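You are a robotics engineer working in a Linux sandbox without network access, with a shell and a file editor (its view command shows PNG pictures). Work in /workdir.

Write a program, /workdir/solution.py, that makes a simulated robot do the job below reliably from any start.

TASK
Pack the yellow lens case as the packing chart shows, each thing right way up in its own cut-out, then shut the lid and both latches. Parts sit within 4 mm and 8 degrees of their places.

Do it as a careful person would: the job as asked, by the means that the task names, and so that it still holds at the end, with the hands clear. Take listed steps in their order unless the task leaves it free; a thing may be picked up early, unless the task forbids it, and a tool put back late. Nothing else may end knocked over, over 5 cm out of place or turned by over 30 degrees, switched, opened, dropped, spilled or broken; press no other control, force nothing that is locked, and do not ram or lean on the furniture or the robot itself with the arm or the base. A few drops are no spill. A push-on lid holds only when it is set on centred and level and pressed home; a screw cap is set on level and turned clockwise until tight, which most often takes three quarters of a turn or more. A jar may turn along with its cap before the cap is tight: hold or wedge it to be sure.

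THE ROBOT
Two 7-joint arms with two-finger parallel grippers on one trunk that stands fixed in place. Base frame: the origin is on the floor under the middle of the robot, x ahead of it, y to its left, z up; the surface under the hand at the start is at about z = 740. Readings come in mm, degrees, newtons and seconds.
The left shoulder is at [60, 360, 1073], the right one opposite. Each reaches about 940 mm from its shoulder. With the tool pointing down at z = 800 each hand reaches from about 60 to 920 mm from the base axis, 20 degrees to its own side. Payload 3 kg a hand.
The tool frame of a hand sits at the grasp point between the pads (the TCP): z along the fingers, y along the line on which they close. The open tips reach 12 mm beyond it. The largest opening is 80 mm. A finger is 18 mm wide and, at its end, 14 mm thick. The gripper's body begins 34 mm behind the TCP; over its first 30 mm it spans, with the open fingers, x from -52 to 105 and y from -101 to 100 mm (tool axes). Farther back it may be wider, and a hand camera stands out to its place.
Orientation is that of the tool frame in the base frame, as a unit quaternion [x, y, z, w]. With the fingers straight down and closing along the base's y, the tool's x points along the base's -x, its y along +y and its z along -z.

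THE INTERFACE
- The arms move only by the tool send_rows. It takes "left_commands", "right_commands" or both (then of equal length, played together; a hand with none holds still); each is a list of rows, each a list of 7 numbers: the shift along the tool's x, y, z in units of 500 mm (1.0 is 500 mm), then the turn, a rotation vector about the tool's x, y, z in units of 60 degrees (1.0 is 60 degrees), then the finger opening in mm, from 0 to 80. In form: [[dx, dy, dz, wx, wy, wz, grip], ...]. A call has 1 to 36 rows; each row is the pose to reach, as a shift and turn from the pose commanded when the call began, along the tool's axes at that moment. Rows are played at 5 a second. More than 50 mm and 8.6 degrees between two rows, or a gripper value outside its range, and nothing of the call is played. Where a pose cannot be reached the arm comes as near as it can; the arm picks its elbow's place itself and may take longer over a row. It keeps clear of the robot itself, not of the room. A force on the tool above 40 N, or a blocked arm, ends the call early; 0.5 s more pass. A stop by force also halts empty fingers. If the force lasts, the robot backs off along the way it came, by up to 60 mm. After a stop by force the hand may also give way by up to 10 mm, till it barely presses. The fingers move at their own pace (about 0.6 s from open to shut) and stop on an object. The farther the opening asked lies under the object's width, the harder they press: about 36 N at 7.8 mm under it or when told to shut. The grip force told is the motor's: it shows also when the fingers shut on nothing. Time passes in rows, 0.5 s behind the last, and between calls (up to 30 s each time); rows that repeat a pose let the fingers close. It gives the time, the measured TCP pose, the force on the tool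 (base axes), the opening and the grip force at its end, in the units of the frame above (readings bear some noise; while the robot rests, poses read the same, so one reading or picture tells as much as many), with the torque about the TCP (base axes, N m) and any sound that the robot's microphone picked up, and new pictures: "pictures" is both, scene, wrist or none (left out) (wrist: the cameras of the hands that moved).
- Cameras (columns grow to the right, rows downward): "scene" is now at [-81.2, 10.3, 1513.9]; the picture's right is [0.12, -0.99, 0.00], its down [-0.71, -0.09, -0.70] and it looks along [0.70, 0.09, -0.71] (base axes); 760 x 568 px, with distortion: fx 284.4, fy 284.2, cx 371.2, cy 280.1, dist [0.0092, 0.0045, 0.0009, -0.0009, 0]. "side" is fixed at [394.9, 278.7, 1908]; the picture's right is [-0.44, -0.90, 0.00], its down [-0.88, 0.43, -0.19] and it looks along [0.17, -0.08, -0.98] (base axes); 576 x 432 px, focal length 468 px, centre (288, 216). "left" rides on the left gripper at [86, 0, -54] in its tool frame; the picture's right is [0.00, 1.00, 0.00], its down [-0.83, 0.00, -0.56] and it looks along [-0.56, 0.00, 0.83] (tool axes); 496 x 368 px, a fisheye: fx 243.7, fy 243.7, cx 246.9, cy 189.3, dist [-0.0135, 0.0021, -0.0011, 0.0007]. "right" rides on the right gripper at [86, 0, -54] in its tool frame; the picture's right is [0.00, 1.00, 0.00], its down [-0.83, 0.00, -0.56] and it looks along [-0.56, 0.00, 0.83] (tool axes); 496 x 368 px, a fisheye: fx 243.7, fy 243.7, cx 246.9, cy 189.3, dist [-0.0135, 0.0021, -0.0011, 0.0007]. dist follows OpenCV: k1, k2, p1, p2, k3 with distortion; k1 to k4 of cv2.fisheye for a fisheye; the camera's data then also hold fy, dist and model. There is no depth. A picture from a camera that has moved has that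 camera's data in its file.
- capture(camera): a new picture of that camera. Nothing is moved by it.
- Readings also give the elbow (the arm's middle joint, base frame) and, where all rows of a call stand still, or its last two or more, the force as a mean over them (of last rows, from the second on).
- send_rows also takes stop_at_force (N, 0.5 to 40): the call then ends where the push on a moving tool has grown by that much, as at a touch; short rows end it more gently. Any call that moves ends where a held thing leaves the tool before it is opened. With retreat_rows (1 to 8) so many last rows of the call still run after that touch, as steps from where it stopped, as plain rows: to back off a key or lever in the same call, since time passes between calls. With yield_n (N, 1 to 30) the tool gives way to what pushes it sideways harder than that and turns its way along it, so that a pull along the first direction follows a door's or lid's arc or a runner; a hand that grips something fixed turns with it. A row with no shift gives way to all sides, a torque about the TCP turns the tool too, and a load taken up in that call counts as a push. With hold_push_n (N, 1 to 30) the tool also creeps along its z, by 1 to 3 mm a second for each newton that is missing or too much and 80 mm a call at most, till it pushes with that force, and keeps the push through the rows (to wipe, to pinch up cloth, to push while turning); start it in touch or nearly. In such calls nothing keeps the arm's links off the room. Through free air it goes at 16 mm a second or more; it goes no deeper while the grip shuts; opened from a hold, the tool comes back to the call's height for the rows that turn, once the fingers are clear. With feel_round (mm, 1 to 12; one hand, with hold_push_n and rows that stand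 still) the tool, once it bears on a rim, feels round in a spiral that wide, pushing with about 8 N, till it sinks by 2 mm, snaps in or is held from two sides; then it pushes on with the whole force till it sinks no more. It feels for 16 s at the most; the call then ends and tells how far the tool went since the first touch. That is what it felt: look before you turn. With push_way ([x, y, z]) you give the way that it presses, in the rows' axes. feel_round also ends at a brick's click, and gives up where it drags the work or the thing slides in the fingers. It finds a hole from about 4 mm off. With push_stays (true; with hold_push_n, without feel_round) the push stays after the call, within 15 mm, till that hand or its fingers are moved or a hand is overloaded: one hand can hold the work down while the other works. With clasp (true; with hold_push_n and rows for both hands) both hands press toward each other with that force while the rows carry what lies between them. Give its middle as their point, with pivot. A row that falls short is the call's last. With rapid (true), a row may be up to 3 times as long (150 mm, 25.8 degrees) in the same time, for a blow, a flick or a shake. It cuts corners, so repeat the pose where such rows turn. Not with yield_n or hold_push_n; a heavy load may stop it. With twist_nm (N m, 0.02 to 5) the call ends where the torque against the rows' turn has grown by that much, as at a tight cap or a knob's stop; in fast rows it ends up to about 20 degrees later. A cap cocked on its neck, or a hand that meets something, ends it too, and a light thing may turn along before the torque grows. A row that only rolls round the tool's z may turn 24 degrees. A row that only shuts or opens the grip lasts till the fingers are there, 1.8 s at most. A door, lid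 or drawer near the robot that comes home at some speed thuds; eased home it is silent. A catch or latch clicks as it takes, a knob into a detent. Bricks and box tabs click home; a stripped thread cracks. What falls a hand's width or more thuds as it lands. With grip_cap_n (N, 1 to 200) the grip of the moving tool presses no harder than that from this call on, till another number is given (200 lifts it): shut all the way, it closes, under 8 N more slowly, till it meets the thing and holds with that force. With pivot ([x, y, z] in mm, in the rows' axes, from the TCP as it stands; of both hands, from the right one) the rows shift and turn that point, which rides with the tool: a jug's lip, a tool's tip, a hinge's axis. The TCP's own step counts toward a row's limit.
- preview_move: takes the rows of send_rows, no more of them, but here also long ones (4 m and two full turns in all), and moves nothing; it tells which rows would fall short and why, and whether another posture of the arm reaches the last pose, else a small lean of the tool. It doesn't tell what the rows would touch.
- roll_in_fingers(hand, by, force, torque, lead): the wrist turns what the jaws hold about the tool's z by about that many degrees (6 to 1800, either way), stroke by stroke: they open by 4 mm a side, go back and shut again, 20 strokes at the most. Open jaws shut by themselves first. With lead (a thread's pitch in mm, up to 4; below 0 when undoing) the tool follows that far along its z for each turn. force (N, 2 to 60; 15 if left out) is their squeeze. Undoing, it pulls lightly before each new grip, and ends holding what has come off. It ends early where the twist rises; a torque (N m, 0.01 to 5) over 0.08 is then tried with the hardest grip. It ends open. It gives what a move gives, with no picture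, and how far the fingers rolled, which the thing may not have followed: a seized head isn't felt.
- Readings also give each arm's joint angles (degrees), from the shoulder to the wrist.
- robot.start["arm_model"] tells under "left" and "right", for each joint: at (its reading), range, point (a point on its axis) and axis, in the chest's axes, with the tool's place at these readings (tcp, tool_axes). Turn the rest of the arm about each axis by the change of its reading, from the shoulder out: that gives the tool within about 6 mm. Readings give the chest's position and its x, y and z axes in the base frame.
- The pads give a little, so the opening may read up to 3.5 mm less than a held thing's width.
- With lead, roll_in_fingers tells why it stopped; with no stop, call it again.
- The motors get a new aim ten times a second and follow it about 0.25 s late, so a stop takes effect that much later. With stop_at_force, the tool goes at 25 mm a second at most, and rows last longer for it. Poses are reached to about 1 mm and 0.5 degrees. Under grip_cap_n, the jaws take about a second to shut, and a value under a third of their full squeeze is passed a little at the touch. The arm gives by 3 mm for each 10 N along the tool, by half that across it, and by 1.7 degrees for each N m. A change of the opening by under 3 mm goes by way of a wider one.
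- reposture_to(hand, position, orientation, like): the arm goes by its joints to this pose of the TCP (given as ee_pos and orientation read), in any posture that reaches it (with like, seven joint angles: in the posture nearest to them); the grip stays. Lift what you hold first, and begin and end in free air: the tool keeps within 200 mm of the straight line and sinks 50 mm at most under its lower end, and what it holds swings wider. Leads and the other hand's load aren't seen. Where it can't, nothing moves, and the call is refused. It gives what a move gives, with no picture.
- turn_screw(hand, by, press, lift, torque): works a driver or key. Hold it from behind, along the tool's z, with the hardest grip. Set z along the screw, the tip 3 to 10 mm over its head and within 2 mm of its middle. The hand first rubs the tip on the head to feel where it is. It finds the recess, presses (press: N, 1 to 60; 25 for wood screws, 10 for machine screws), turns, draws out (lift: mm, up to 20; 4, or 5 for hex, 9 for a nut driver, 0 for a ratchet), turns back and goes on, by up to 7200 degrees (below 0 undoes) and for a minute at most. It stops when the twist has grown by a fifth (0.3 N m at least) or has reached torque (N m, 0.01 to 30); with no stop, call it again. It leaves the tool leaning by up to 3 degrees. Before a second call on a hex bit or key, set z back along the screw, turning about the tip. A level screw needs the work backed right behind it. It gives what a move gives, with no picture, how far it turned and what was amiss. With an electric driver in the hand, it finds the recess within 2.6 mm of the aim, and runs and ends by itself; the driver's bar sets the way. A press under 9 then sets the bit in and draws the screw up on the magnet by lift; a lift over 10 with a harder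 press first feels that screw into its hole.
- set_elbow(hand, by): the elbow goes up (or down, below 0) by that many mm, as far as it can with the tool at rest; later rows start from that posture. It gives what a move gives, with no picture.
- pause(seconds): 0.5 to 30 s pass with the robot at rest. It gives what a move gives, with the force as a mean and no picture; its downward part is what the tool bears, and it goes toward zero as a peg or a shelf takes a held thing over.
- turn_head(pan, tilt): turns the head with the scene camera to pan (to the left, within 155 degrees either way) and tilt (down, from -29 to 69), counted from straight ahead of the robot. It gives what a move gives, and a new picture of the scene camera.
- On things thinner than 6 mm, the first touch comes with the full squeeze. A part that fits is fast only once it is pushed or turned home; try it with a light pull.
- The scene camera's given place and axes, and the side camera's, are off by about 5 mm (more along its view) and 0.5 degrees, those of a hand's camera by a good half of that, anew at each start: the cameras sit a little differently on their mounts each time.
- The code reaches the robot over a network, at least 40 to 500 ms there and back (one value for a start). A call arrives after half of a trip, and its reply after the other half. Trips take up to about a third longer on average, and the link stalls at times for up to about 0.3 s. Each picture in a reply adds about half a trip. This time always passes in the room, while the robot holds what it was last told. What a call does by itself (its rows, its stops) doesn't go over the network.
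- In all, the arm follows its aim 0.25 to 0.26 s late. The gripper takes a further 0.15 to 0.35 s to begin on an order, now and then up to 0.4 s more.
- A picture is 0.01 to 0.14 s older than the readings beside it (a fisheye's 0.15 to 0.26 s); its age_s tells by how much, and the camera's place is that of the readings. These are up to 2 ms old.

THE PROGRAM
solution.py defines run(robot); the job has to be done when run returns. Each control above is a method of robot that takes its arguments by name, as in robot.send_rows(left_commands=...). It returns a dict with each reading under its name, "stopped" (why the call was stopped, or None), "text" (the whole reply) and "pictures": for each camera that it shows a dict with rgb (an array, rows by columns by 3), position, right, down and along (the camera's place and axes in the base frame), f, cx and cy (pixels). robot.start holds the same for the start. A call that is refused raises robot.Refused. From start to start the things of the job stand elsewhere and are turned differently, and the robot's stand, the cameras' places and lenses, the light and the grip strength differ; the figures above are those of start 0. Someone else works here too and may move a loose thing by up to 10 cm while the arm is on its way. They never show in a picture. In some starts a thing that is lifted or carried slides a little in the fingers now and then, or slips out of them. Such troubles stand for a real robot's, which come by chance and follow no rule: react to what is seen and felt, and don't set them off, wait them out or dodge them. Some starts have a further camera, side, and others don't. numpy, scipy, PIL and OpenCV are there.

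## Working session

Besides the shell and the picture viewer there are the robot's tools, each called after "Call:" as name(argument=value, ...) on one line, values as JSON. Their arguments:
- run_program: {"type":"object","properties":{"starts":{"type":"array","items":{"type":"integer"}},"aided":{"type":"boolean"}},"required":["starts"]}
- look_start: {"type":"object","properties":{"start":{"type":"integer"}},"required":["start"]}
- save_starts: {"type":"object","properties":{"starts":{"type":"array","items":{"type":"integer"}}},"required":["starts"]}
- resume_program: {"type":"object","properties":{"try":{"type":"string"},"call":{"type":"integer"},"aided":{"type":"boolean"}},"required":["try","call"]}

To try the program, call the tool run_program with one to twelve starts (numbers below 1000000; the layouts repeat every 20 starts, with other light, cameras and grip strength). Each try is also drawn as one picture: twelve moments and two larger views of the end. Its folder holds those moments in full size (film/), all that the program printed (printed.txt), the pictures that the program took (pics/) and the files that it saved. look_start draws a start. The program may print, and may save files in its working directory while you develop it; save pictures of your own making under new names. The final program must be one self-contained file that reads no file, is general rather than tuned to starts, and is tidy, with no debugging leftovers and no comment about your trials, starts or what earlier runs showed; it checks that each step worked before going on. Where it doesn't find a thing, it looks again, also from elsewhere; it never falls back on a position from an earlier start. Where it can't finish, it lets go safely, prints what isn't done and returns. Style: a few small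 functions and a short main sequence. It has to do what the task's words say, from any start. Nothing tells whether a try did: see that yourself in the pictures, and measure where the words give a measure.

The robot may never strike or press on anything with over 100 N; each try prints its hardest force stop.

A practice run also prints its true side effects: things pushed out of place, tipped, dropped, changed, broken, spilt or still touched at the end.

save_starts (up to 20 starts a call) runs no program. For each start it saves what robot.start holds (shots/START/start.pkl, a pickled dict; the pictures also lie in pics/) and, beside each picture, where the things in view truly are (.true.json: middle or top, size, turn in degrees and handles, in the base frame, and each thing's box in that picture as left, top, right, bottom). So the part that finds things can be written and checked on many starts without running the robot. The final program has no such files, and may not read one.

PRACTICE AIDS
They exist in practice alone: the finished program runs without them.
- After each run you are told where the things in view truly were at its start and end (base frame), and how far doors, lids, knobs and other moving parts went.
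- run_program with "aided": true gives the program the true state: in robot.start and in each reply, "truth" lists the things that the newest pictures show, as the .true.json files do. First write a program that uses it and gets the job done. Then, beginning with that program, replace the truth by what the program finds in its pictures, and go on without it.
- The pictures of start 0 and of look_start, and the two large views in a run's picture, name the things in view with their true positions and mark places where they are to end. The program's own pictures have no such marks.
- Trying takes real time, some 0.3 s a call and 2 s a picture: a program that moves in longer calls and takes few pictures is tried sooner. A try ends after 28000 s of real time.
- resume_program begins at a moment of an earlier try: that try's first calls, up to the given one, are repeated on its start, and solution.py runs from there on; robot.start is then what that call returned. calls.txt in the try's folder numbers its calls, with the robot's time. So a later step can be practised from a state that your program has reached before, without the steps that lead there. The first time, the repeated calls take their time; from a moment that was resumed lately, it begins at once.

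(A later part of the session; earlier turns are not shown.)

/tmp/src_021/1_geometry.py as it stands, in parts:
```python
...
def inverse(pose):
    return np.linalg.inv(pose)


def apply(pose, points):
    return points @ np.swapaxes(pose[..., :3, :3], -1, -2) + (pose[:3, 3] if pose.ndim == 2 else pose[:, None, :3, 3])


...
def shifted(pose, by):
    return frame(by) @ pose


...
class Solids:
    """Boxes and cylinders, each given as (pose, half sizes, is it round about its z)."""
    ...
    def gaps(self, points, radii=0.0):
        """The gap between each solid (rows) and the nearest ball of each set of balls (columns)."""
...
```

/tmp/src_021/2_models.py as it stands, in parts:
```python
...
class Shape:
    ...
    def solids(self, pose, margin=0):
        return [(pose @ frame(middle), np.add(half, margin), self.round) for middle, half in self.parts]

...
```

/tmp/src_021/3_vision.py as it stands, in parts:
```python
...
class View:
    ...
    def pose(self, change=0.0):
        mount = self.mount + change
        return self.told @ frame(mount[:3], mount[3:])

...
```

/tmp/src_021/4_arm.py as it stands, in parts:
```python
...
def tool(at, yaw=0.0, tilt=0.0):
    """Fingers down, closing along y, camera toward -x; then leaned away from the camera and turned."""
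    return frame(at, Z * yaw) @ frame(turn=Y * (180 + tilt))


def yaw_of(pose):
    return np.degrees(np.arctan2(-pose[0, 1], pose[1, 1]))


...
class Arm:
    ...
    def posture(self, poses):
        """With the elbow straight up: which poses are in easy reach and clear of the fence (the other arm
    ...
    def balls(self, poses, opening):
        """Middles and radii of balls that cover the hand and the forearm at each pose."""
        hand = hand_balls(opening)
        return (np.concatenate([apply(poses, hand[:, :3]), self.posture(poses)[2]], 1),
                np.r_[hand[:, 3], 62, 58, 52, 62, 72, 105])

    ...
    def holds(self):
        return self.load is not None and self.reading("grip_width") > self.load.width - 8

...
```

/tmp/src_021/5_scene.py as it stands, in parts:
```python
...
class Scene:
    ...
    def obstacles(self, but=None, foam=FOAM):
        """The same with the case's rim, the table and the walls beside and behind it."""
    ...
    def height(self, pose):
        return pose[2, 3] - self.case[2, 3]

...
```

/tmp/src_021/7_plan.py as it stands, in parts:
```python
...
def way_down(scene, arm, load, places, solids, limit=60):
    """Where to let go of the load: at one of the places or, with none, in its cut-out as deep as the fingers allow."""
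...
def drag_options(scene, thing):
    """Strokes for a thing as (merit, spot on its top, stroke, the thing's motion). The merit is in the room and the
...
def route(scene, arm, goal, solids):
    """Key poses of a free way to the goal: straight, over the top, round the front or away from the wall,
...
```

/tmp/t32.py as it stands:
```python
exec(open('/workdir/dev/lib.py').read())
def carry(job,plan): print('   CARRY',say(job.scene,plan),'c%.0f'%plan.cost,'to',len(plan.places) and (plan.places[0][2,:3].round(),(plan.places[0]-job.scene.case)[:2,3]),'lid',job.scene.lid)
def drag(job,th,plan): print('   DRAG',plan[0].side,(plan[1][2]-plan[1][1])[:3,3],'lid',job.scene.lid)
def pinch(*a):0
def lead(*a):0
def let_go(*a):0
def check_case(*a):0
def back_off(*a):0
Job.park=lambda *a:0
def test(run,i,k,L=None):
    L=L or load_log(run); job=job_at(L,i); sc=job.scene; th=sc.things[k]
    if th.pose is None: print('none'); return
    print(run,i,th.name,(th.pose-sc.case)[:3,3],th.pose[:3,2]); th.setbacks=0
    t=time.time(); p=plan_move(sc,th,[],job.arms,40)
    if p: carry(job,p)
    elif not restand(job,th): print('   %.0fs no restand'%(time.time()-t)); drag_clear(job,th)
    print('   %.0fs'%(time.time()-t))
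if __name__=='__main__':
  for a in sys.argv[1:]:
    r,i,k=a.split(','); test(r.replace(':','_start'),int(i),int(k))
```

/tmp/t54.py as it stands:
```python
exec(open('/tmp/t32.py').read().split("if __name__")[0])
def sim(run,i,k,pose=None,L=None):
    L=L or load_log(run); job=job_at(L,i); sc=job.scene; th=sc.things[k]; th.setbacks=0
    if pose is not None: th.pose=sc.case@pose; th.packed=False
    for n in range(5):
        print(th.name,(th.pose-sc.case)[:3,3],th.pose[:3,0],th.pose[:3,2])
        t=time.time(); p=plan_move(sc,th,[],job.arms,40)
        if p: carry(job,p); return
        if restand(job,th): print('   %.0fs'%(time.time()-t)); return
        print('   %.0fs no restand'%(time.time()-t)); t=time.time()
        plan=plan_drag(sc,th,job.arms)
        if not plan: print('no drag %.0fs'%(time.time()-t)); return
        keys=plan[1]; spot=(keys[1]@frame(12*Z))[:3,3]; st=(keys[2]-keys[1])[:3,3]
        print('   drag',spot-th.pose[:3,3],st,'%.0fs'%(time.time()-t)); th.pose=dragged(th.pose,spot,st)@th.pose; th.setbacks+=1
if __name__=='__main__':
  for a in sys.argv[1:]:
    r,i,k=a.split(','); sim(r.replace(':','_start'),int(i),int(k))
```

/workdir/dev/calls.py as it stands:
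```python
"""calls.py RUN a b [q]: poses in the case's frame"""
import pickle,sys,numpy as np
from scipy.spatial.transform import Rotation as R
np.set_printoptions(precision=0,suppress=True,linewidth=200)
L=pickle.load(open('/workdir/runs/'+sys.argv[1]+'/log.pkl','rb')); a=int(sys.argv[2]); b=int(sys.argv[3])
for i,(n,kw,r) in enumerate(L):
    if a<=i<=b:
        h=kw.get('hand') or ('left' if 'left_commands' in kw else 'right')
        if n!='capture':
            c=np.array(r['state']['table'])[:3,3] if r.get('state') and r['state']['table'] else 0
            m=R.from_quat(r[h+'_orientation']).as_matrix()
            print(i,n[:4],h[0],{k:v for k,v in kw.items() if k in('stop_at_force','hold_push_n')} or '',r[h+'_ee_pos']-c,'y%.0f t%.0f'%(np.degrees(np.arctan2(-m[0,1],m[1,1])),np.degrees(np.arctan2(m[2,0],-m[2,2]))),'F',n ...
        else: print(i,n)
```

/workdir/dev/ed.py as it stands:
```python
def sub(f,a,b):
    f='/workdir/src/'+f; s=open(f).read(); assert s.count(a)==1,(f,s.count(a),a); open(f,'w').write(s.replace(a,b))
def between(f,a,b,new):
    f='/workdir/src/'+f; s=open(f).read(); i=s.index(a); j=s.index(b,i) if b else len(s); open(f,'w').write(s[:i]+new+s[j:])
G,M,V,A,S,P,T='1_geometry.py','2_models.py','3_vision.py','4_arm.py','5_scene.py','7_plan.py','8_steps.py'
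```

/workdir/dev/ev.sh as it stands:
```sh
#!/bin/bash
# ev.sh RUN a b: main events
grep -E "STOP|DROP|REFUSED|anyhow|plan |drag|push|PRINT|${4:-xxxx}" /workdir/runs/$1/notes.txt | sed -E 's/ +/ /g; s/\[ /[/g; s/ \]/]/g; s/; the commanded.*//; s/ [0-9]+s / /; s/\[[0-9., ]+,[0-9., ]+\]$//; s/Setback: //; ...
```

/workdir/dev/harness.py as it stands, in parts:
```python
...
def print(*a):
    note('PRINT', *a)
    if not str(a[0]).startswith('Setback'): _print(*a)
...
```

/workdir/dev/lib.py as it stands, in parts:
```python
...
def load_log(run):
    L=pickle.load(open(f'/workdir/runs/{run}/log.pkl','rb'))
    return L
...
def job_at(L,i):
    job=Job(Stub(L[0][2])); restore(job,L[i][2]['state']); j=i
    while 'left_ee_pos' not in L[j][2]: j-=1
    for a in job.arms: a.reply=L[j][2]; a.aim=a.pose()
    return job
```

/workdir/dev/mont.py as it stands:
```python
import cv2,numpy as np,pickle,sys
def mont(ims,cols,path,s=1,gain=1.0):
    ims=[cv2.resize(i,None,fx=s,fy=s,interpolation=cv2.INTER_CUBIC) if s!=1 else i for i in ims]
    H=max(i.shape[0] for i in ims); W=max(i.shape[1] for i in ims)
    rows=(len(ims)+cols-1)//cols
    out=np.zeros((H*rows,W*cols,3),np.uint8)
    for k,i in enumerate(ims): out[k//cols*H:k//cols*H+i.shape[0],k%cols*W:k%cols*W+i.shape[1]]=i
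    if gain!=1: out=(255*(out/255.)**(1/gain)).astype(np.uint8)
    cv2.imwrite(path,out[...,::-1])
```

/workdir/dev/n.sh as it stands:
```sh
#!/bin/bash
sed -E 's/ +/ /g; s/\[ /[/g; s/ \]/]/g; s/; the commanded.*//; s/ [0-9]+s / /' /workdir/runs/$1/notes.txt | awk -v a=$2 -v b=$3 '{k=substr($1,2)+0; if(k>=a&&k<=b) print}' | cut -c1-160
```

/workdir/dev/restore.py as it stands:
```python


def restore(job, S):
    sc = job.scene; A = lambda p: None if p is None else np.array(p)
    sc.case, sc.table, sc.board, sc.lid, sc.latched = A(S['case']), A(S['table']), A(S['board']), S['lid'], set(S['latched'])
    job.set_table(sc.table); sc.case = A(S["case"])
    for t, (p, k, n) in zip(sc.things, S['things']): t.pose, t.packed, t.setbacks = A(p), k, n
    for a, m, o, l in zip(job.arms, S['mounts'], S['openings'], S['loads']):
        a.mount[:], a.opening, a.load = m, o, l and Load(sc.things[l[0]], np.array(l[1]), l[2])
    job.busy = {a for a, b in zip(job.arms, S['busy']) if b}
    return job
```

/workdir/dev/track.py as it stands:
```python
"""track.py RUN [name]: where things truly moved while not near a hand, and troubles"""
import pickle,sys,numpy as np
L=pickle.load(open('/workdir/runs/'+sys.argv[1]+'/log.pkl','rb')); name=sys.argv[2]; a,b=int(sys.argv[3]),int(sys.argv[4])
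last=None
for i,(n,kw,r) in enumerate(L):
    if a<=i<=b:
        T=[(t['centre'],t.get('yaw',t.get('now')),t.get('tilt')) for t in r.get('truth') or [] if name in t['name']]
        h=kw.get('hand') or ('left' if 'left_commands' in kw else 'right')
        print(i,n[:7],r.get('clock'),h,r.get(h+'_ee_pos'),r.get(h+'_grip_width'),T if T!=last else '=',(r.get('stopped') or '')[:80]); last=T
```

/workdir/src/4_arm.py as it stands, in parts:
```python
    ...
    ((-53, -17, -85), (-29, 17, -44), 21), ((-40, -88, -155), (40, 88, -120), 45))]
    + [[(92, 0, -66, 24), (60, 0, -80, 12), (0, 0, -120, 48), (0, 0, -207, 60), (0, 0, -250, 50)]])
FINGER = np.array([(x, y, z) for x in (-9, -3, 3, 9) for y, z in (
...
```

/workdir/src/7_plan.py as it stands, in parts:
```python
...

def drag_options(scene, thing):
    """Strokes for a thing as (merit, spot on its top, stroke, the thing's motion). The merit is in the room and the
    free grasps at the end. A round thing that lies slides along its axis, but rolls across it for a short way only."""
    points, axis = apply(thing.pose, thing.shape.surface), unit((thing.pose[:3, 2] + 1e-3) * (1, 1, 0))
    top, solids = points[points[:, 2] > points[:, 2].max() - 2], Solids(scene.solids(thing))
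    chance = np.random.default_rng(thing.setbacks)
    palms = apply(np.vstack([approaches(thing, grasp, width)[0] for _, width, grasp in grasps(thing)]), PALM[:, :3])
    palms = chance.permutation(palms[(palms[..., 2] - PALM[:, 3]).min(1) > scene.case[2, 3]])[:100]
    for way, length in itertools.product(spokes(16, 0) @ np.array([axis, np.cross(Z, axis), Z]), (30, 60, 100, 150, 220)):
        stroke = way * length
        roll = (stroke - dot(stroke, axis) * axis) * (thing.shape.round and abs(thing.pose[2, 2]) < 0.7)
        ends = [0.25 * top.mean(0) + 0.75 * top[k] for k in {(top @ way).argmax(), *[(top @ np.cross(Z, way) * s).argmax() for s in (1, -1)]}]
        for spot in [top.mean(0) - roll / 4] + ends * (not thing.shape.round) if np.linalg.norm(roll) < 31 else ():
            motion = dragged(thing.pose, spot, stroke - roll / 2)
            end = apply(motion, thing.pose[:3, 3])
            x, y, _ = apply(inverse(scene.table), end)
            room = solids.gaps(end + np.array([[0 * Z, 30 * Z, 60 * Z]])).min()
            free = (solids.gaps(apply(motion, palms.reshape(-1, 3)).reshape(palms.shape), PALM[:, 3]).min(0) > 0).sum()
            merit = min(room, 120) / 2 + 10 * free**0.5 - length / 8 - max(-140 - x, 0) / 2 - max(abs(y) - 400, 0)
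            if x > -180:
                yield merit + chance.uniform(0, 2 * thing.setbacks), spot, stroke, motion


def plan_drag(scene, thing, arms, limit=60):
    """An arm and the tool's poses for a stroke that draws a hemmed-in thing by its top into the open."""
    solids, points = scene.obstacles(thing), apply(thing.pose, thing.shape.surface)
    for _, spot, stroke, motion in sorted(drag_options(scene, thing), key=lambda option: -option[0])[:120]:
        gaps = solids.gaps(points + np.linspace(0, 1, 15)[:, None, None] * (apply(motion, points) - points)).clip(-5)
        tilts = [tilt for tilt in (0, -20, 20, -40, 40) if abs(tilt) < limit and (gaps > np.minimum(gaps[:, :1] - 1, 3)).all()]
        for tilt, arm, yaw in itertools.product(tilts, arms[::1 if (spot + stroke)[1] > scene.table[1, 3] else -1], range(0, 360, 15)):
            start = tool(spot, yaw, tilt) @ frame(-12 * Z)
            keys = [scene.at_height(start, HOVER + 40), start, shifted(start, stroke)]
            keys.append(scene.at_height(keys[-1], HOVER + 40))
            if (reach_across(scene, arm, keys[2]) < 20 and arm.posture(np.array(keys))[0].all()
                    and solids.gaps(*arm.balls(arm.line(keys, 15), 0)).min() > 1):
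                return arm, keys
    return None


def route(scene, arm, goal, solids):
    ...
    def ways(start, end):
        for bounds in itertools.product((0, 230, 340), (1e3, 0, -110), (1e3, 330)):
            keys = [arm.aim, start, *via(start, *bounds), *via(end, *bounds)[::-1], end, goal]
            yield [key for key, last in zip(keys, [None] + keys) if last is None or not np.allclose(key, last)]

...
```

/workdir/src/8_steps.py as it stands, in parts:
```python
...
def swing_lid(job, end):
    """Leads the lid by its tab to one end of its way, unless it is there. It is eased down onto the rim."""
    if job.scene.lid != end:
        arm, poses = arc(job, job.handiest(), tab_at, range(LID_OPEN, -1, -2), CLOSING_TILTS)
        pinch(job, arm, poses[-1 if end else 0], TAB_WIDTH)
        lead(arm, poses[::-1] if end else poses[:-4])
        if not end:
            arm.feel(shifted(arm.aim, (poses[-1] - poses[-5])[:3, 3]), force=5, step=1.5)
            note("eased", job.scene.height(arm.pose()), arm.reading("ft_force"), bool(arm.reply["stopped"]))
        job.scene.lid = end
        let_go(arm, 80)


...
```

```bash
cd /workdir; for s in 107 111 118 110; do echo "== $s"; bash dev/ev.sh 021_start$s 0 3000 | grep -vE "anyhow .* 0\.[0-3][0-9] " | cut -c1-110 | awk '!(/not found/ && seen[$0]++)' | head -64 | tail -52; done 2>&1 | grep -vE "PRINT the (left|right) arm stopped" | cut -c1-105 | head -150
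```

```text
== 107
#43 plan air blower c10 right w42 pick[y28 t0 o64 n2 c1] place[y30 t0 o48 n2 c9] 0 
#65 plan fisheye lens c4 left w45 pick[y-38 t0 o67 n2 c1] place[y-14 t0 o51 n2 c3] 0 
#90 plan portrait lens c6 left w50 pick[y-9 t0 o72 n2 c0] place[y0 t0 o56 n2 c5] 0 
#113 plan wide lens c5 right w56 pick[y68 t0 o78 n2 c2] place[y15 t0 o62 n2 c3] 0 
#123 PRINT the wide lens is not where it was.
#147 anyhow wide lens 0.82 [71 -219.9 30.] [0. -0. 1.] 
#159 anyhow wide lens 0.86 [71 -219.5 30.] [-0. -0. 1.] 
#159 plan wide lens c5 right w56 pick[y35 t0 o78 n2 c1] place[y15 t0 o62 n2 c3] 0 
#170 DROP wide lens [-123 52. 171.7]
#249 PRINT not found: wide lens.
#249 plan lens brush c13 left w16 pick[y-91 t0 o38 n2 c5] place[y-89 t0 o22 n2 c8] 0 
#271 plan card holder c6 right w14 pick[y45 t0 o36 n2 c3] place[y90 t0 o20 n2 c3] 0 
#286 DROP card holder [-155 -430.3 165.3]
#310 anyhow card holder 0.58 [141 183.2 74.8] [0.6 -0.6 -0.6] 
#388 PRINT not found: card holder.
#388 plan filter wallet c4 left w18 pick[y3 t0 o40 n2 c2] place[y-89 t0 o24 n2 c2] 0 
#401 DROP filter wallet [-53 95.5 183.1]
#422 anyhow filter wallet 0.94 [-26 102.4 70.5] [-0.5 0.9 0.] 
#430 anyhow filter wallet 0.93 [-26 102.9 71.5] [0.5 -0.9 -0.] 
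#430 plan filter wallet c26 left w58 pick[y-152 t-25 o80 n2 c7] place[y-90 t59 o64 n2 c4] 8 1.00
#455 plan filter wallet c6 left w18 pick[y0 t0 o40 n2 c1] place[y-89 t0 o24 n2 c2] 0 
#480 plan battery c5 left w20 pick[y-103 t0 o42 n2 c3] place[y0 t0 o26 n2 c3] 0 
#500 plan battery c5 right w20 pick[y-23 t0 o42 n2 c1] place[y0 t0 o26 n2 c3] 0 
#522 plan flash unit c3 right w34 pick[y14 t0 o56 n2 c1] place[y90 t0 o40 n2 c2] 0 
#532 STOP row 7 (right hand): the held thing left the tool
#552 anyhow flash unit 0.74 [-136 -202.6 37.] [-0. 0. 1.] 
#561 anyhow flash unit 0.83 [-137 -202.2 37.] [-0. -0. 1.] 
#561 plan flash unit c6 right w34 pick[y1 t0 o56 n2 c1] place[y90 t0 o40 n2 c2] 0 
#612 anyhow wide lens 0.42 [7 -78.3 86.6] [-0.8 -0. -0.5] [0.0, 0.0, 0.0, 0.42, -0.03]
#677 PRINT not found: wide lens, card holder.
#704 anyhow wide lens 0.41 [-58 -72.9 81.1] [1. -0.1 -0.] [0.0, 0.0, 0.0, 0.41, -0.02]
#718 anyhow card holder 0.41 [147 183.4 70.1] [0.6 -0.4 -0.7] 
#794 PRINT not found: wide lens, card holder.
#827 anyhow wide lens 0.42 [-58 -73.4 81.4] [1. -0.1 -0.] [0.0, 0.0, 0.0, 0.42, -0.03]
#841 anyhow card holder 0.46 [154. 183 65.7] [0.7 -0.1 -0.7] 
#911 PRINT not found: wide lens, card holder.
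#944 anyhow wide lens 0.40 [-57 -73.4 81.2] [1. -0.1 -0.1] [0.0, 0.0, 0.0, 0.4, -0.03]
#1009 PRINT not found: wide lens, card holder.
#1036 anyhow card holder 0.48 [153 182.5 66.] [-0.7 0.1 0.7] 
#1104 PRINT not found: wide lens, card holder.
#1106 PRINT Not done: packing the wide lens; packing the card holder; shutting the lid and the latches.
== 111
#42 plan air blower c9 right w42 pick[y22 t0 o64 n2 c0] place[y30 t0 o48 n2 c9] 0 
#66 plan fisheye lens c5 left w45 pick[y-40 t0 o67 n2 c1] place[y-14 t0 o51 n2 c4] 0 
#80 DROP fisheye lens [22 108. 174.3]
#101 anyhow fisheye lens 0.83 [-40 87.5 73.7] [0. -1. 0.] 
#110 anyhow fisheye lens 0.88 [-40 87.8 73.7] [0. -1. 0.] 
#110 plan fisheye lens c37 right w45 pick[y90 t-29 o67 n2 c11] place[y135 t59 o51 n2 c10] 0 
#137 plan portrait lens c6 left w50 pick[y-37 t0 o72 n2 c0] place[y0 t0 o56 n2 c5] 0 
#163 plan wide lens c4 right w56 pick[y21 t0 o78 n2 c1] place[y15 t0 o62 n2 c3] 0 
#188 plan lens brush c14 left w16 pick[y45 t0 o38 n2 c6] place[y-89 t0 o22 n2 c8] 0 
#211 plan card holder c7 right w14 pick[y40 t9 o36 n2 c1] place[y90 t10 o20 n2 c4] 0 
#224 DROP card holder [-123 -195.3 161.1]
#246 anyhow card holder 0.89 [-149 -222.7 7.] [0.8 -0.6 0.] 
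#255 anyhow card holder 0.90 [-149 -222.1 7.] [0.8 -0.6 -0.] 
#255 plan card holder c22 right w46 pick[y54 t30 o68 n2 c4] place[y0 t30 o52 n2 c3] 8 0.00
#273 plan card holder c25 right w46 pick[y0 t44 o68 n2 c5] place[y180 t-45 o52 n2 c5] 9 0.00
#294 plan card holder c20 right w14 pick[y90 t-14 o36 n2 c4] place[y-89 t74 o20 n2 c7] 0 
#322 plan filter wallet c3 left w18 pick[y-51 t0 o40 n2 c1] place[y-89 t0 o24 n2 c2] 0 
#347 plan battery c4 left w20 pick[y8 t0 o42 n2 c1] place[y0 t0 o26 n2 c3] 0 
#371 plan battery c12 right w38 pick[y94 t0 o60 n2 c3] place[y90 t0 o44 n2 c3] 0 
#394 plan flash unit c5 right w34 pick[y8 t0 o56 n2 c3] place[y90 t0 o40 n2 c2] 0 
#407 DROP flash unit [-78 -117. 197.4]
#465 anyhow flash unit 0.45 [469 570.4 37.] [0. -0. 1.] 
#482 anyhow flash unit 0.45 [469 570.4 37.] [0. -0. 1.] 
#482 PRINT not found: flash unit.
#513 anyhow flash unit 0.40 [-134. -85 28.] [-1. -0. 0.] 
#547 anyhow flash unit 0.44 [469 568.9 37.] [-0. -0. 1.] 
#564 anyhow flash unit 0.44 [469 568.9 37.] [-0. -0. 1.] 
#564 PRINT not found: flash unit.
#595 anyhow flash unit 0.41 [-133 -85.4 28.] [-1. -0. 0.] 
#629 anyhow flash unit 0.49 [472 569.6 37.] [-0. -0. 1.] 
#646 anyhow flash unit 0.49 [472 569.6 37.] [-0. -0. 1.] 
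#646 PRINT not found: flash unit.
#711 anyhow flash unit 0.47 [469 570. 37.] [-0. 0. 1.] 
#728 anyhow flash unit 0.47 [469 570. 37.] [-0. 0. 1.] 
#728 PRINT not found: flash unit.
#759 anyhow flash unit 0.40 [-134 -85.3 28.] [-1. -0. 0.] 
#793 anyhow flash unit 0.49 [473 569.8 37.] [0. 0. 1.] 
#810 anyhow flash unit 0.49 [473 569.8 37.] [0. 0. 1.] 
#810 PRINT not found: flash unit.
#812 PRINT Not done: packing the flash unit; shutting the lid and the latches.
== 118
#42 plan air blower c10 right w42 pick[y28 t0 o64 n2 c0] place[y30 t0 o48 n2 c9] 0 
#66 plan fisheye lens c7 left w45 pick[y-39 t0 o67 n2 c3] place[y-14 t0 o51 n2 c3] 0 
#89 plan portrait lens c5 left w50 pick[y-3 t0 o72 n2 c0] place[y0 t0 o56 n2 c5] 0 
#116 plan wide lens c8 right w56 pick[y20 t-10 o78 n2 c2] place[y15 t-10 o62 n2 c4] 0 
#142 plan card holder c6 right w14 pick[y18 t0 o36 n2 c3] place[y90 t0 o20 n2 c3] 0 
#161 plan battery c9 right w20 pick[y-43 t9 o42 n2 c3] place[y0 t9 o26 n2 c3] 0 
#172 DROP battery [-131 -344.3 166.3]
#194 anyhow battery 0.69 [-61 386. 27.] [-0. 0. -1.] 
#254 anyhow battery 0.41 [-59 388.9 27.] [-0. 0. -1.] [0.39, 0.0, 0.41, 0.0, 0.0, -0.05]
#284 PRINT not found: battery.
#284 plan battery c5 left w20 pick[y-41 t0 o42 n2 c3] place[y0 t0 o26 n2 c2] 0 
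#306 plan lens brush c12 left w16 pick[y7 t0 o38 n2 c4] place[y-89 t0 o22 n2 c8] 0 
#320 DROP lens brush [-62 33.6 154.6]
#343 anyhow lens brush 0.87 [-54 56.9 69.4] [0.7 0.2 0.7] 
#351 anyhow lens brush 0.83 [-53 56.8 68.3] [1. 0.3 0.1] 
#351 plan lens brush c21 left w22 pick[y-72 t0 o44 n2 c8] place[y45 t90 o28 n2 c3] 8 0.00
#377 plan lens brush c35 left w16 pick[y-46 t-45 o38 n2 c19] place[y90 t44 o22 n2 c11] 0 
#406 plan flash unit c18 right w34 pick[y6 t-9 o56 n2 c5] place[y90 t-10 o40 n2 c2] 0 
#440 plan filter wallet c13 left w18 pick[y-39 t19 o40 n2 c3] place[y0 t19 o24 n2 c1] 8 1.00
#452 DROP filter wallet [192 172.6 164.5]
#489 anyhow filter wallet 0.93 [172 135.8 9.] [0.4 0.9 0.] 
#510 anyhow filter wallet 0.96 [172 135.6 9.] [-0.9 0.4 0.] 
#523 plan filter wallet c36 left w58 pick[y174 t0 o80 n2 c18] place[y0 t0 o64 n2 c2] 8 0.00
#563 plan filter wallet c49 left w58 pick[y-1 t-15 o80 n2 c22] place[y44 t75 o64 n2 c3] 8 1.00
#587 plan filter wallet c6 left w18 pick[y-52 t0 o40 n2 c1] place[y-89 t0 o24 n2 c2] 0 
#694 PRINT not found: battery.
#778 PRINT not found: battery.
#862 PRINT not found: battery.
#946 PRINT not found: battery.
#948 PRINT Not done: packing the battery; shutting the lid and the latches.
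== 110
#98 anyhow fisheye lens 0.83 [-107. 246 22.5] [-1. -0.2 -0.] 
#107 anyhow fisheye lens 0.82 [-107. 246 22.5] [-1. -0.2 0.] 
#107 plan fisheye lens c46 left w45 pick[y-8 t-14 o67 n2 c30] place[y45 t75 o51 n2 c6] 6 1.00
#130 STOP row 1 (left hand): the force on the tool passed its limit at 40 N 
#136 plan fisheye lens c6 left w45 pick[y-14 t0 o67 n2 c1] place[y-14 t0 o51 n2 c3] 0 
#141 PRINT things have moved near the fisheye lens.
#160 anyhow battery 0.84 [-53 455.6 27.] [0. -0. -1.] 
#170 anyhow battery 0.86 [-53 455.9 27.] [0. 0. 1.] 
#170 plan fisheye lens c10 left w45 pick[y-14 t0 o67 n2 c1] place[y-14 t0 o51 n2 c3] 0 
#190 plan portrait lens c6 left w50 pick[y-13 t0 o72 n2 c1] place[y0 t0 o56 n2 c5] 0 
#204 DROP portrait lens [-10 64.3 199.]
#225 anyhow portrait lens 0.82 [-42 69.2 98.5] [-0. -0. 1.] 
#233 anyhow portrait lens 0.77 [-42 68.7 99.] [-0. 0. 1.] 
#233 plan portrait lens c7 left w50 pick[y-44 t0 o72 n2 c1] place[y0 t0 o56 n2 c5] 0 
#249 plan wide lens c9 right w56 pick[y43 t-19 o78 n2 c2] place[y30 t-20 o62 n2 c3] 0 
#260 PRINT the wide lens is not where it was.
#294 anyhow wide lens 0.83 [274 -284.4 30.] [-0. -0. 1.] 
#314 anyhow wide lens 0.82 [274 -284.8 30.] [0. 0. 1.] 
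#314 plan lens brush c10 left w16 pick[y9 t0 o38 n2 c2] place[y-89 t0 o22 n2 c8] 0 
#334 DROP lens brush [-68 78.5 177.2]
#358 anyhow lens brush 0.91 [-45 99.3 71.6] [0.9 0.4 -0.1] 
#366 anyhow lens brush 0.77 [-45 99. 70.2] [0.9 0.4 0.1] 
#366 plan lens brush c24 left w22 pick[y-64 t46 o44 n2 c9] place[y-135 t-45 o28 n2 c5] 9 0.00
#388 plan lens brush c33 left w16 pick[y155 t-45 o38 n2 c19] place[y-89 t44 o22 n2 c9] 0 
#413 plan card holder c6 right w14 pick[y92 t0 o36 n2 c2] place[y90 t0 o20 n2 c3] 0 
#436 plan filter wallet c12 left w18 pick[y-21 t-9 o40 n2 c6] place[y-89 t-10 o24 n2 c3] 0 
#459 plan battery c4 right w20 pick[y13 t0 o42 n2 c1] place[y0 t0 o26 n2 c3] 0 
#481 plan battery c7 left w20 pick[y52 t0 o42 n2 c1] place[y0 t0 o26 n2 c3] 0 
#504 plan flash unit c2 right w34 pick[y38 t0 o56 n2 c1] place[y90 t0 o40 n2 c2] 0 
#531 drag wide lens [0 -30. 0.]
#578 anyhow wide lens 0.83 [276 -298. 30.] [-0. -0. 1.] 
#599 anyhow wide lens 0.79 [275 -298.4 30.] [-0. 0. 1.] 
#599 drag wide lens [0 -30. 0.]
#649 anyhow wide lens 0.80 [278 -313.4 30.] [-0. 0. 1.] 
#670 anyhow wide lens 0.84 [277 -312.7 30.] [-0. 0. 1.] 
```

```bash
cd /workdir; bash dev/ev.sh 021_start110 670 3000 | cut -c1-100 | tail -12; cat > /tmp/t56.py <<'E'
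exec(open('/workdir/dev/lib.py').read())
L=load_log('021_start110'); job=job_at(L,530); sc=job.scene; th=sc.things[3]; arm=job.arms[1]
print(th.pose[:3,3],sc.case[:3,3],arm.shoulder,th.setbacks)
so=sc.obstacles(th)
for tilt in (0,-20,-30,-45,30,45,60):
    best=[]
    for yaw in range(-180,180,15):
        p=tool(th.pose[:3,3]+23*Z,yaw,tilt); e,j,_=arm.posture(p[None]); e2,j2,_=arm.posture(shifted(p,112*Z)[None])
        best.append((j[0,3],yaw,bool(e[0]),bool(e2[0]),j[0].round().tolist(),round(j2[0,3]),round(so.gaps(*arm.balls(p[None],78)).min())))
    print(tilt,max(best)[1:],sum(b[2] and b[3] for b in best))
print(L[0][2]['arm_model']['right']['range'])
E
python3 /tmp/t56.py | sed 's/np.float64//g'
```

```text
#798 anyhow wide lens 0.77 [286 -320.5 30.] [-0. 0. 1.] 
#798 PRINT no way to take: wide lens.
#837 anyhow wide lens 0.81 [286 -320.8 30.] [-0. 0. 1.] 
#857 anyhow wide lens 0.83 [286. -320 30.] [-0. 0. 1.] 
#857 PRINT no way to take: wide lens.
#896 anyhow wide lens 0.78 [287. -320 30.] [-0. 0. 1.] 
#916 anyhow wide lens 0.78 [286 -320.8 30.] [0. -0. 1.] 
#916 PRINT no way to take: wide lens.
#955 anyhow wide lens 0.80 [287. -320 30.] [0. -0. 1.] 
#975 anyhow wide lens 0.83 [286 -320.4 30.] [0. -0. 1.] 
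#975 PRINT no way to take: wide lens.
#980 PRINT Not done: packing the wide lens; shutting the lid and the latches.
[ 937.44 -186.85  769.91] [663.26  97.99 739.9 ] [  59.94 -360.08 1073.  ] 1
0 (165, False, False, [11.0, 81.0, 0.0, 27.0, 0.0, 73.0, -154.0], 27, 21) 0
-20 (165, False, False, [9.0, 79.0, 0.0, 27.0, 8.0, 92.0, -157.0], 27, 39) 0
-30 (165, False, False, [8.0, 79.0, 0.0, 27.0, 12.0, 102.0, -157.0], 27, 38) 0
-45 (15, False, True, [12.0, 83.0, 0.0, 41.0, 12.0, 11.0, -14.0], 59, 11) 0
30 (165, False, False, [13.0, 86.0, 0.0, 27.0, -20.0, 42.0, -140.0], 27, 35) 0
45 (-165, False, True, [12.0, 83.0, 0.0, 41.0, 12.0, 11.0, -194.0], 59, 38) 0
60 (-150, False, False, [13.0, 84.0, 0.0, 41.0, 63.0, 16.0, 109.0], 62, 26) 0
[[-164.0, 164.0], [-99.0, 99.0], [-164.0, 164.0], [6.0, 174.0], [-164.0, 164.0], [-33.0, 179.0], [-209.0, 119.0]]
```

```bash
cd /workdir; python3 dev/calls.py 021_start110 122 136 | cut -c1-150; bash dev/n.sh 021_start110 122 141 | cut -c1-130; python3 dev/track.py 021_start110 battery 40 170 2>/dev/null | head; grep -h eased runs/021*/notes.txt | sed -E 's/ +/ /g'; grep -c thud runs/021*/notes.txt | cut -d/ -f2,3 | tr '\n' ' '; for s in 108 109 112 113 114 115 116 117; do grep -B1 -A1 eased runs/021_start$s/notes.txt | grep thud; done
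```

```text
122 repo l  [-120.  250.  143.] y16 t5 F [ 0.  1. -3.] w44 
123 repo l  [-114.  259.  147.] y22 t22 F [-0. -0. -2.] w44 
124 repo l  [-108.  268.  150.] y29 t41 F [-0.  0. -2.] w44 
125 repo l  [-102.  275.  154.] y37 t58 F [-1.  0. -1.] w44 
126 repo l  [-96. 284. 157.] y45 t75 F [-0.  0. -2.] w44 
127 send l {'stop_at_force': 5.0} [-96. 284.  59.] y45 t75 F [ 1.  1. -0.] w44 
128 capture
129 send l  [-95. 284.  52.] y45 t73 F [ 0. -3. 10.] w44 
130 send l  [-94. 283.  54.] y45 t74 F [ 2. -2.  3.] w44 stopped in row 1 (left hand): the force 
131 send l  [-96. 284.  50.] y45 t74 F [-0.  1. -2.] w44 
132 send l  [-96. 285.  50.] y45 t74 F [-2.  2. -2.] w44 
133 send l {'stop_at_force': 4} [-96. 284.  45.] y45 t76 F [-0.  0.  0.] w44 stopped in row 2 (left hand): the force 
134 send l  [-96. 284.  45.] y45 t76 F [ 1. -0.  0.] w51 
135 send l  [-96. 284. 157.] y45 t76 F [ 1. -1.  0.] w51 
136 capture
#128 held fisheye lens 0.80 [1.1 0. 0.4] [-0.1 0.5 -0.] 0.80 0.85
#128 case 0.75 [1.1 0.9 -0.] [-0. -0. -0.1]
#130 STOP stopped in row 1 (left hand): the force on the tool passed its limit at 40 N (the readings are from after the stop)
#133 in -0.51 -0.00 -0.45 True
#136 stands 0.92
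#136 plan fisheye lens c6 left w45 pick[y-14 t0 o67 n2 c1] place[y-14 t0 o51 n2 c3] 0 
#141 follow fisheye lens 0.89 0.20 0.86 [-0.4 -1. 0.]
#141 follow battery 0.00 0.14 0.00 [0. 0. 0.]
#141 PRINT Setback: things have moved near the fisheye lens.
40 repostu 61.8 left [727.1, 371.5, 1054.7] 79.9 [([621.0, -170.0, 767.0], -77.0, 0), ([609.0, 519.0, 767.0], -34.0, 0)] 
41 repostu 64.0 left [822.9, 318.4, 1059.5] 79.9 = 
42 capture None right None None = 
43 repostu 96.3 left [682.3, 388.4, 1063.4] 79.9 = 
44 repostu 97.8 left [550.8, 453.1, 1066.6] 79.9 = 
45 repostu 99.9 left [420.6, 517.9, 1069.8] 79.9 = 
46 repostu 101.5 right [539.2, -302.2, 984.2] 80.0 = 
47 repostu 102.9 right [641.4, -284.6, 909.9] 80.0 = 
48 capture None right None None = 
49 send_ro 107.6 right [642.7, -283.2, 837.5] 64.3 = 
#693 1465s eased 103.59 [3.6, -0.3, -1.6] True
#758 1593s eased 105.85 [5.4, -1.1, -3.6] True
#518 1028s eased 88.26 [3.9, 0.0, -1.7] True
#554 1278s eased 88.41 [3.2, -3.3, -0.8] True
#706 1550s eased 96.73 [3.9, 0.1, -1.9] True
#507 974s eased 88.89 [2.5, -0.8, -0.9] True
#446 984s eased 93.94 [4.5, -0.9, -1.5] True
#515 958s eased 88.13 [3.2, 1.1, -0.9] True
021_start107/notes.txt:3 021_start108/notes.txt:2 021_start109/notes.txt:2 021_start110/notes.txt:1 021_start111/notes.txt:2 021_start112/notes.txt:0 021_start113/notes.txt:3 021_start114/notes.txt:3 021_start115/notes.txt:2 021_start116/notes.txt:1 021_start117/notes.txt:1 021_start118/notes.txt:2 #694 1467s heard: thud
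#759 1596s heard: thud
#707 1552s heard: thud
#447 986s heard: thud
```

```bash
cd /workdir; cat > /tmp/t57.py <<'E'
exec(open('/workdir/dev/lib.py').read())
L=load_log('021_start110'); job=job_at(L,129); sc=job.scene; arm=job.arms[0]
for k in (7,8): print((sc.things[k].pose-sc.case)[:3,3],yaw_of(sc.things[k].pose))
b=[t for t in sc.things[7:9] if t.pose[1,3]>0][0]
for i in (127,129,133):
    arm.reply=L[i][2]; p=arm.pose(); pts,r=arm.balls(p[None],44)
    g=Solids(b.shape.solids(b.pose)).gaps(pts[0][:,None],r[:,None])[0]
    top=apply(inverse(p)@b.pose,b.shape.surface); k=top[:,0].argmax()
    print(i,g.min(),apply(inverse(p),pts[0][g.argmin()]),'battery in tool frame',top.min(0),top.max(0))
for i in range(100,162):
    T=[(t['centre'],t['yaw'],t['tilt']) for t in L[i][2].get('truth') or [] if 'batt' in t['name'] and t['centre'][1]>0]
    if T and L[i][0]=='capture': print(i,T)
E
python3 /tmp/t57.py
```

```text
[ -40.81 -270.14   27.01] 13.665377263274724
[-53.65 420.5   27.  ] 55.854523637105316
127 8.268333929518844 [ -22.     75.75 -100.  ] battery in tool frame [ -94.91   53.4  -139.26] [-33.52  78.76 -87.61]
129 4.999149412845719 [ -22.     75.75 -100.  ] battery in tool frame [ -92.52   54.51 -138.82] [-30.66  80.66 -86.07]
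133 2.9237848315604467 [ -22.     75.75 -100.  ] battery in tool frame [ -78.32   53.09 -144.74] [-17.24  78.56 -93.88]
101 [([609.0, 519.0, 767.0], -34.0, 0)]
103 [([609.0, 519.0, 767.0], -34.0, 0)]
105 [([609.0, 519.0, 767.0], -34.0, 0)]
107 [([609.0, 519.0, 767.0], -34.0, 0)]
110 [([609.0, 519.0, 767.0], -34.0, 0)]
116 [([609.0, 519.0, 767.0], -34.0, 0)]
118 [([609.0, 519.0, 767.0], -34.0, 0)]
128 [([609.0, 519.0, 767.0], -34.0, 0)]
136 [([609.0, 554.0, 767.0], -35.0, 0)]
141 [([609.0, 554.0, 767.0], -35.0, 0)]
144 [([609.0, 554.0, 767.0], -35.0, 0)]
146 [([609.0, 554.0, 767.0], -35.0, 0)]
148 [([609.0, 554.0, 767.0], -35.0, 0)]
150 [([609.0, 554.0, 767.0], -35.0, 0)]
154 [([609.0, 554.0, 767.0], -35.0, 0)]
157 [([609.0, 554.0, 767.0], -35.0, 0)]
160 [([609.0, 554.0, 767.0], -35.0, 0)]
```

```bash
cd /workdir; cat > /tmp/t58.py <<'E'
exec(open('/workdir/dev/lib.py').read())
import re
out=[]
for run in sys.argv[1:]:
    L=load_log(run)
    for m in re.finditer(r'#(\d+) \d+s width',open(f'/workdir/runs/{run}/notes.txt').read()):
        i=int(m.group(1))+1
        if not any(L[i][2]['state']['loads']): continue
        job=job_at(L,i); sc=job.scene; arm=[a for a in job.arms if a.load][0]
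        if sc.lid!=100 or not arm.holds(): continue
        so=sc.obstacles(); way=way_down(sc,arm,arm.load,[],so)
        if not way: continue
        ks=[arm.aim]+route(sc,arm,way.keys[-1],so); P=np.array([(k-sc.case)[:3,3] for k in ks])
        out.append((min(P[0,0],P[-1,0])-P[:,0].min(),P[:,2].max()-max(P[0,2],P[-1,2]),arm.load.thing.name))
print(len(out),'detours to the front',[(round(a),n[:5]) for a,b,n in out if a>5]); print('raised',sorted(round(b) for a,b,n in out if b>3))
E
export OMP_NUM_THREADS=1 OPENBLAS_NUM_THREADS=1; R="020_start95 020_start100 020_start101 020_start102 020_start106 020_start96"; python3 /tmp/t58.py $R
python3 - <<'E'
exec(open('/workdir/dev/ed.py').read())
sub(A,'''    + [[(92, 0, -66, 24), (60, 0, -80, 12), (0, 0, -120, 48), (0, 0, -207, 60), (0, 0, -250, 50)]])''','''    + [[(92, 0, -66, 24), (60, 0, -80, 12), (0, 0, -120, 48), (0, 0, -207, 60), (0, 0, -250, 50)],
       [(0, y, -130, 36) for y in (-54, -30, 30, 54)]])''')
sub(T,'force=5, step=1.5','force=10, step=1.5')
sub(P,'''        for bounds in itertools.product((0, 230, 340), (1e3, 0, -110), (1e3, 330)):''','''        just_over = max(scene.height(start), scene.height(end)) + 12
        for bounds in itertools.product((0, just_over, 230, 340), (1e3, 0, -110), (1e3, 330)):''')
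sub(P,'def drag_options(scene, thing):','def drag_options(scene, thing, arms):')
sub(P,'drag_options(scene, thing), key','drag_options(scene, thing, arms), key')
sub(P,'''            merit = min(room, 120) / 2 + 10 * free**0.5 - length / 8 - max(-140 - x, 0) / 2 - max(abs(y) - 400, 0)
''','''            outside = max((-140 - x) / 2, abs(y) - 400, min(np.linalg.norm(end - arm.shoulder) for arm in arms) - 860, 0)
            merit = min(room, 120) / 2 + 10 * free**0.5 - length / 8 - outside
''')
sub(P,"The merit is in the room and the\n    free grasps at the end.","The merit is in the room, the reach and the\n    free grasps at the end.")
E
python3 /tmp/t58.py $R;  python3 /tmp/t54.py 021:110,530,3
```

```text
61 detours to the front [(46, 'air b'), (156, 'wide '), (46, 'fishe'), (47, 'portr'), (156, 'wide '), (96, 'filte'), (45, 'portr'), (45, 'wide '), (156, 'wide '), (45, 'fishe'), (156, 'wide ')]
raised [62, 65, 65, 174]
61 detours to the front [(46, 'air b'), (156, 'wide '), (46, 'fishe'), (47, 'portr'), (46, 'wide '), (45, 'portr'), (45, 'wide '), (46, 'wide '), (45, 'fishe'), (46, 'wide ')]
raised [12, 12, 12, 12, 12, 12, 12, 174]
wide lens [ 274.18 -284.84   30.01] [ 0.94  0.34 -0.  ] [0. 0. 1.]
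   2s no restand
   drag [ 0.09  0.02 29.74] [-36.86 -92.96   0.  ] 2s
wide lens [ 237.32 -377.8    30.01] [ 0.94  0.34 -0.  ] [0. 0. 1.]
   CARRY right w56 pick[y19 t-19 o78 n2 c1] place[y30 t-20 o62 n2 c3 z83] c12 to 0 lid 100
```

```bash
cd /workdir; ls; wc -l src/*; cat dev/build.py; ls runs | sed 's/_.*//' | sort | uniq -c | tail -5; nproc
```

```text
dev
dump.py
pics
runs
shots
solution.py
src
start0
  112 src/1_geometry.py
  215 src/2_models.py
  243 src/3_vision.py
  183 src/4_arm.py
  212 src/5_scene.py
  242 src/7_plan.py
  560 src/8_steps.py
 1767 total
"""build.py dev|final [extra.py]: writes /workdir/solution.py"""
import glob,re,sys
src=''.join(open(f).read() for f in sorted(glob.glob('/workdir/src/[0-9]_*.py')))
if sys.argv[1]=='dev':
    src+=''.join(open(f).read() for f in sys.argv[2:])+open('/workdir/dev/harness.py').read()
else:
    src=re.sub(r'(?m)^ *note\(.*\n','',src)
open('/workdir/solution.py','w').write(src)
compile(src,'solution.py','exec'); print(src.count('\n'),'lines')
      8 017
     12 018
     12 019
     12 020
     12 021
2
```

```bash
cd /workdir; cat /tmp/t48.py; cat dev/ev.sh dev/n.sh; cat dev/harness.py
```

```text
exec(open('/workdir/dev/lib.py').read())
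# plans for all 20 layouts, straight or not
a=int(sys.argv[1])
for s in range(a,20,2):
    st=pickle.load(open(f'/workdir/shots/{s}/start.pkl','rb')); job=Job(Stub(st)); sc=job.scene=true_scene(truth_of(s)); job.set_table(sc.case); out=[]
    left=[t for t in sc.things if t.pose is not None]
    while left:
        for limit,t in itertools.product((25,40),left):
            p=plan_move(sc,t,[],job.arms,limit)
            if p: t.packed=True; left.remove(t); out.append('%d'%p.cost); break
        else: break
    print(s,' '.join(out),'LEFT',[t.name for t in left],[bool(arc(job,job.arms,tab_at,[*range(100,5,-2),0],CLOSING_TILTS)[0])]+[bool(arc(job,job.arms,lambda angle: apply(latch_frame(side, angle), np.array([-6, 0, 52])),range(LATCH_OPEN, 1, -4), LATCH_TILTS)[0]) for side in LATCH_PIVOTS],flush=True)
#!/bin/bash
# ev.sh RUN a b: main events
grep -E "STOP|DROP|REFUSED|anyhow|plan |drag|push|PRINT|${4:-xxxx}" /workdir/runs/$1/notes.txt | sed -E 's/ +/ /g; s/\[ /[/g; s/ \]/]/g; s/; the commanded.*//; s/ [0-9]+s / /; s/\[[0-9., ]+,[0-9., ]+\]$//; s/Setback: //; s/stopped in row/row/; s/\(the readings.*//; s/\.[0-9]([] ])/\1/' | grep -v "practice drop" | awk -v a=$2 -v b=$3 '{k=substr($1,2)+0; if(k>=a&&k<=b) print}' | cut -c1-120
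#!/bin/bash
sed -E 's/ +/ /g; s/\[ /[/g; s/ \]/]/g; s/; the commanded.*//; s/ [0-9]+s / /' /workdir/runs/$1/notes.txt | awk -v a=$2 -v b=$3 '{k=substr($1,2)+0; if(k>=a&&k<=b) print}' | cut -c1-160


# ---- development harness
import pickle, traceback, time as _time
np.set_printoptions(precision=1, suppress=True, linewidth=170)
_CAP = 2400
_LOG, _NOTES, _CLOCK = [], [], [0, 0.0]
def _fmt(a):
    if isinstance(a, (float, np.floating)): return '%.2f' % a
    if isinstance(a, Plan):
        f = lambda w: 'y%d t%d o%d n%d c%.0f' % (yaw_of(w.keys[0]), np.degrees(np.arctan2(w.keys[0][2, 0], -w.keys[0][2, 2])), w.opening, len(w.keys), w.cost)
        return "c%.0f %s w%d pick[%s] place[%s]" % (a.cost, a.arm.side, a.load.width, f(a.pick), f(a.place))
    return str(a)
def note(*a):
    _NOTES.append('#%d %.0fs ' % tuple(_CLOCK) + ' '.join(map(_fmt, a)))
def _pack(r):
    r = dict(r)
    if r.get('pictures'):
        r['pictures'] = {k: dict(p, rgb=cv2.imencode('.png', p['rgb'])[1]) for k, p in r['pictures'].items()}
    return r
_JOBS, _init = [], Job.__init__
def _new(self, robot):
    _init(self, robot); _JOBS.append(self)
Job.__init__ = _new
def _state():
    if not _JOBS: return None
    job = _JOBS[-1]; sc = job.scene; l = lambda p: None if p is None else np.round(p, 6).tolist()
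    return dict(case=l(sc.case), table=l(sc.table), board=l(sc.board), lid=sc.lid, latched=list(sc.latched), things=[(l(t.pose), bool(t.packed), t.setbacks) for t in sc.things],
                mounts=[l(a.mount) for a in job.arms], busy=[a in job.busy for a in job.arms], openings=[float(a.opening) for a in job.arms],
                loads=[a.load and (sc.things.index(a.load.thing), l(a.load.held), float(a.load.width)) for a in job.arms])
class _Spy:
    def __init__(s, robot):
        s._r, s.start, s.Refused = robot, robot.start, robot.Refused
        _LOG.append(('start', {}, _pack(robot.start)))
    def __getattr__(s, name):
        def call(**kw):
            if _CLOCK[1] > _CAP: raise RuntimeError('practice time cap')
            try: r = getattr(s._r, name)(**kw)
            except s.Refused as e:
                note('REFUSED', name, kw, e); raise
            _LOG.append((name, kw, dict(_pack(r), state=_state()))); _CLOCK[0] += 1; _CLOCK[1] = r.get('clock', _CLOCK[1])
            for l in r.get('text', '').split('\n'):
                if 'heard' in l: note(l)
            if r.get('stopped') and 'as much as was asked' not in r['stopped'] and 'it sank and' not in r['stopped']: note('STOP', r['stopped'][:200])
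            return r
        return call
_run = run
_print = print
def print(*a):
    note('PRINT', *a)
    if not str(a[0]).startswith('Setback'): _print(*a)
def run(robot):
    t = _time.process_time()
    try:
        _run(_Spy(robot))
    except Exception:
        print(traceback.format_exc()[-500:] if _CLOCK[1] <= _CAP else 'time cap')
    note('cpu', _time.process_time() - t)
    pickle.dump(_LOG, open('log.pkl', 'wb')); open('notes.txt', 'w').write('\n'.join(_NOTES) + '\n')
```

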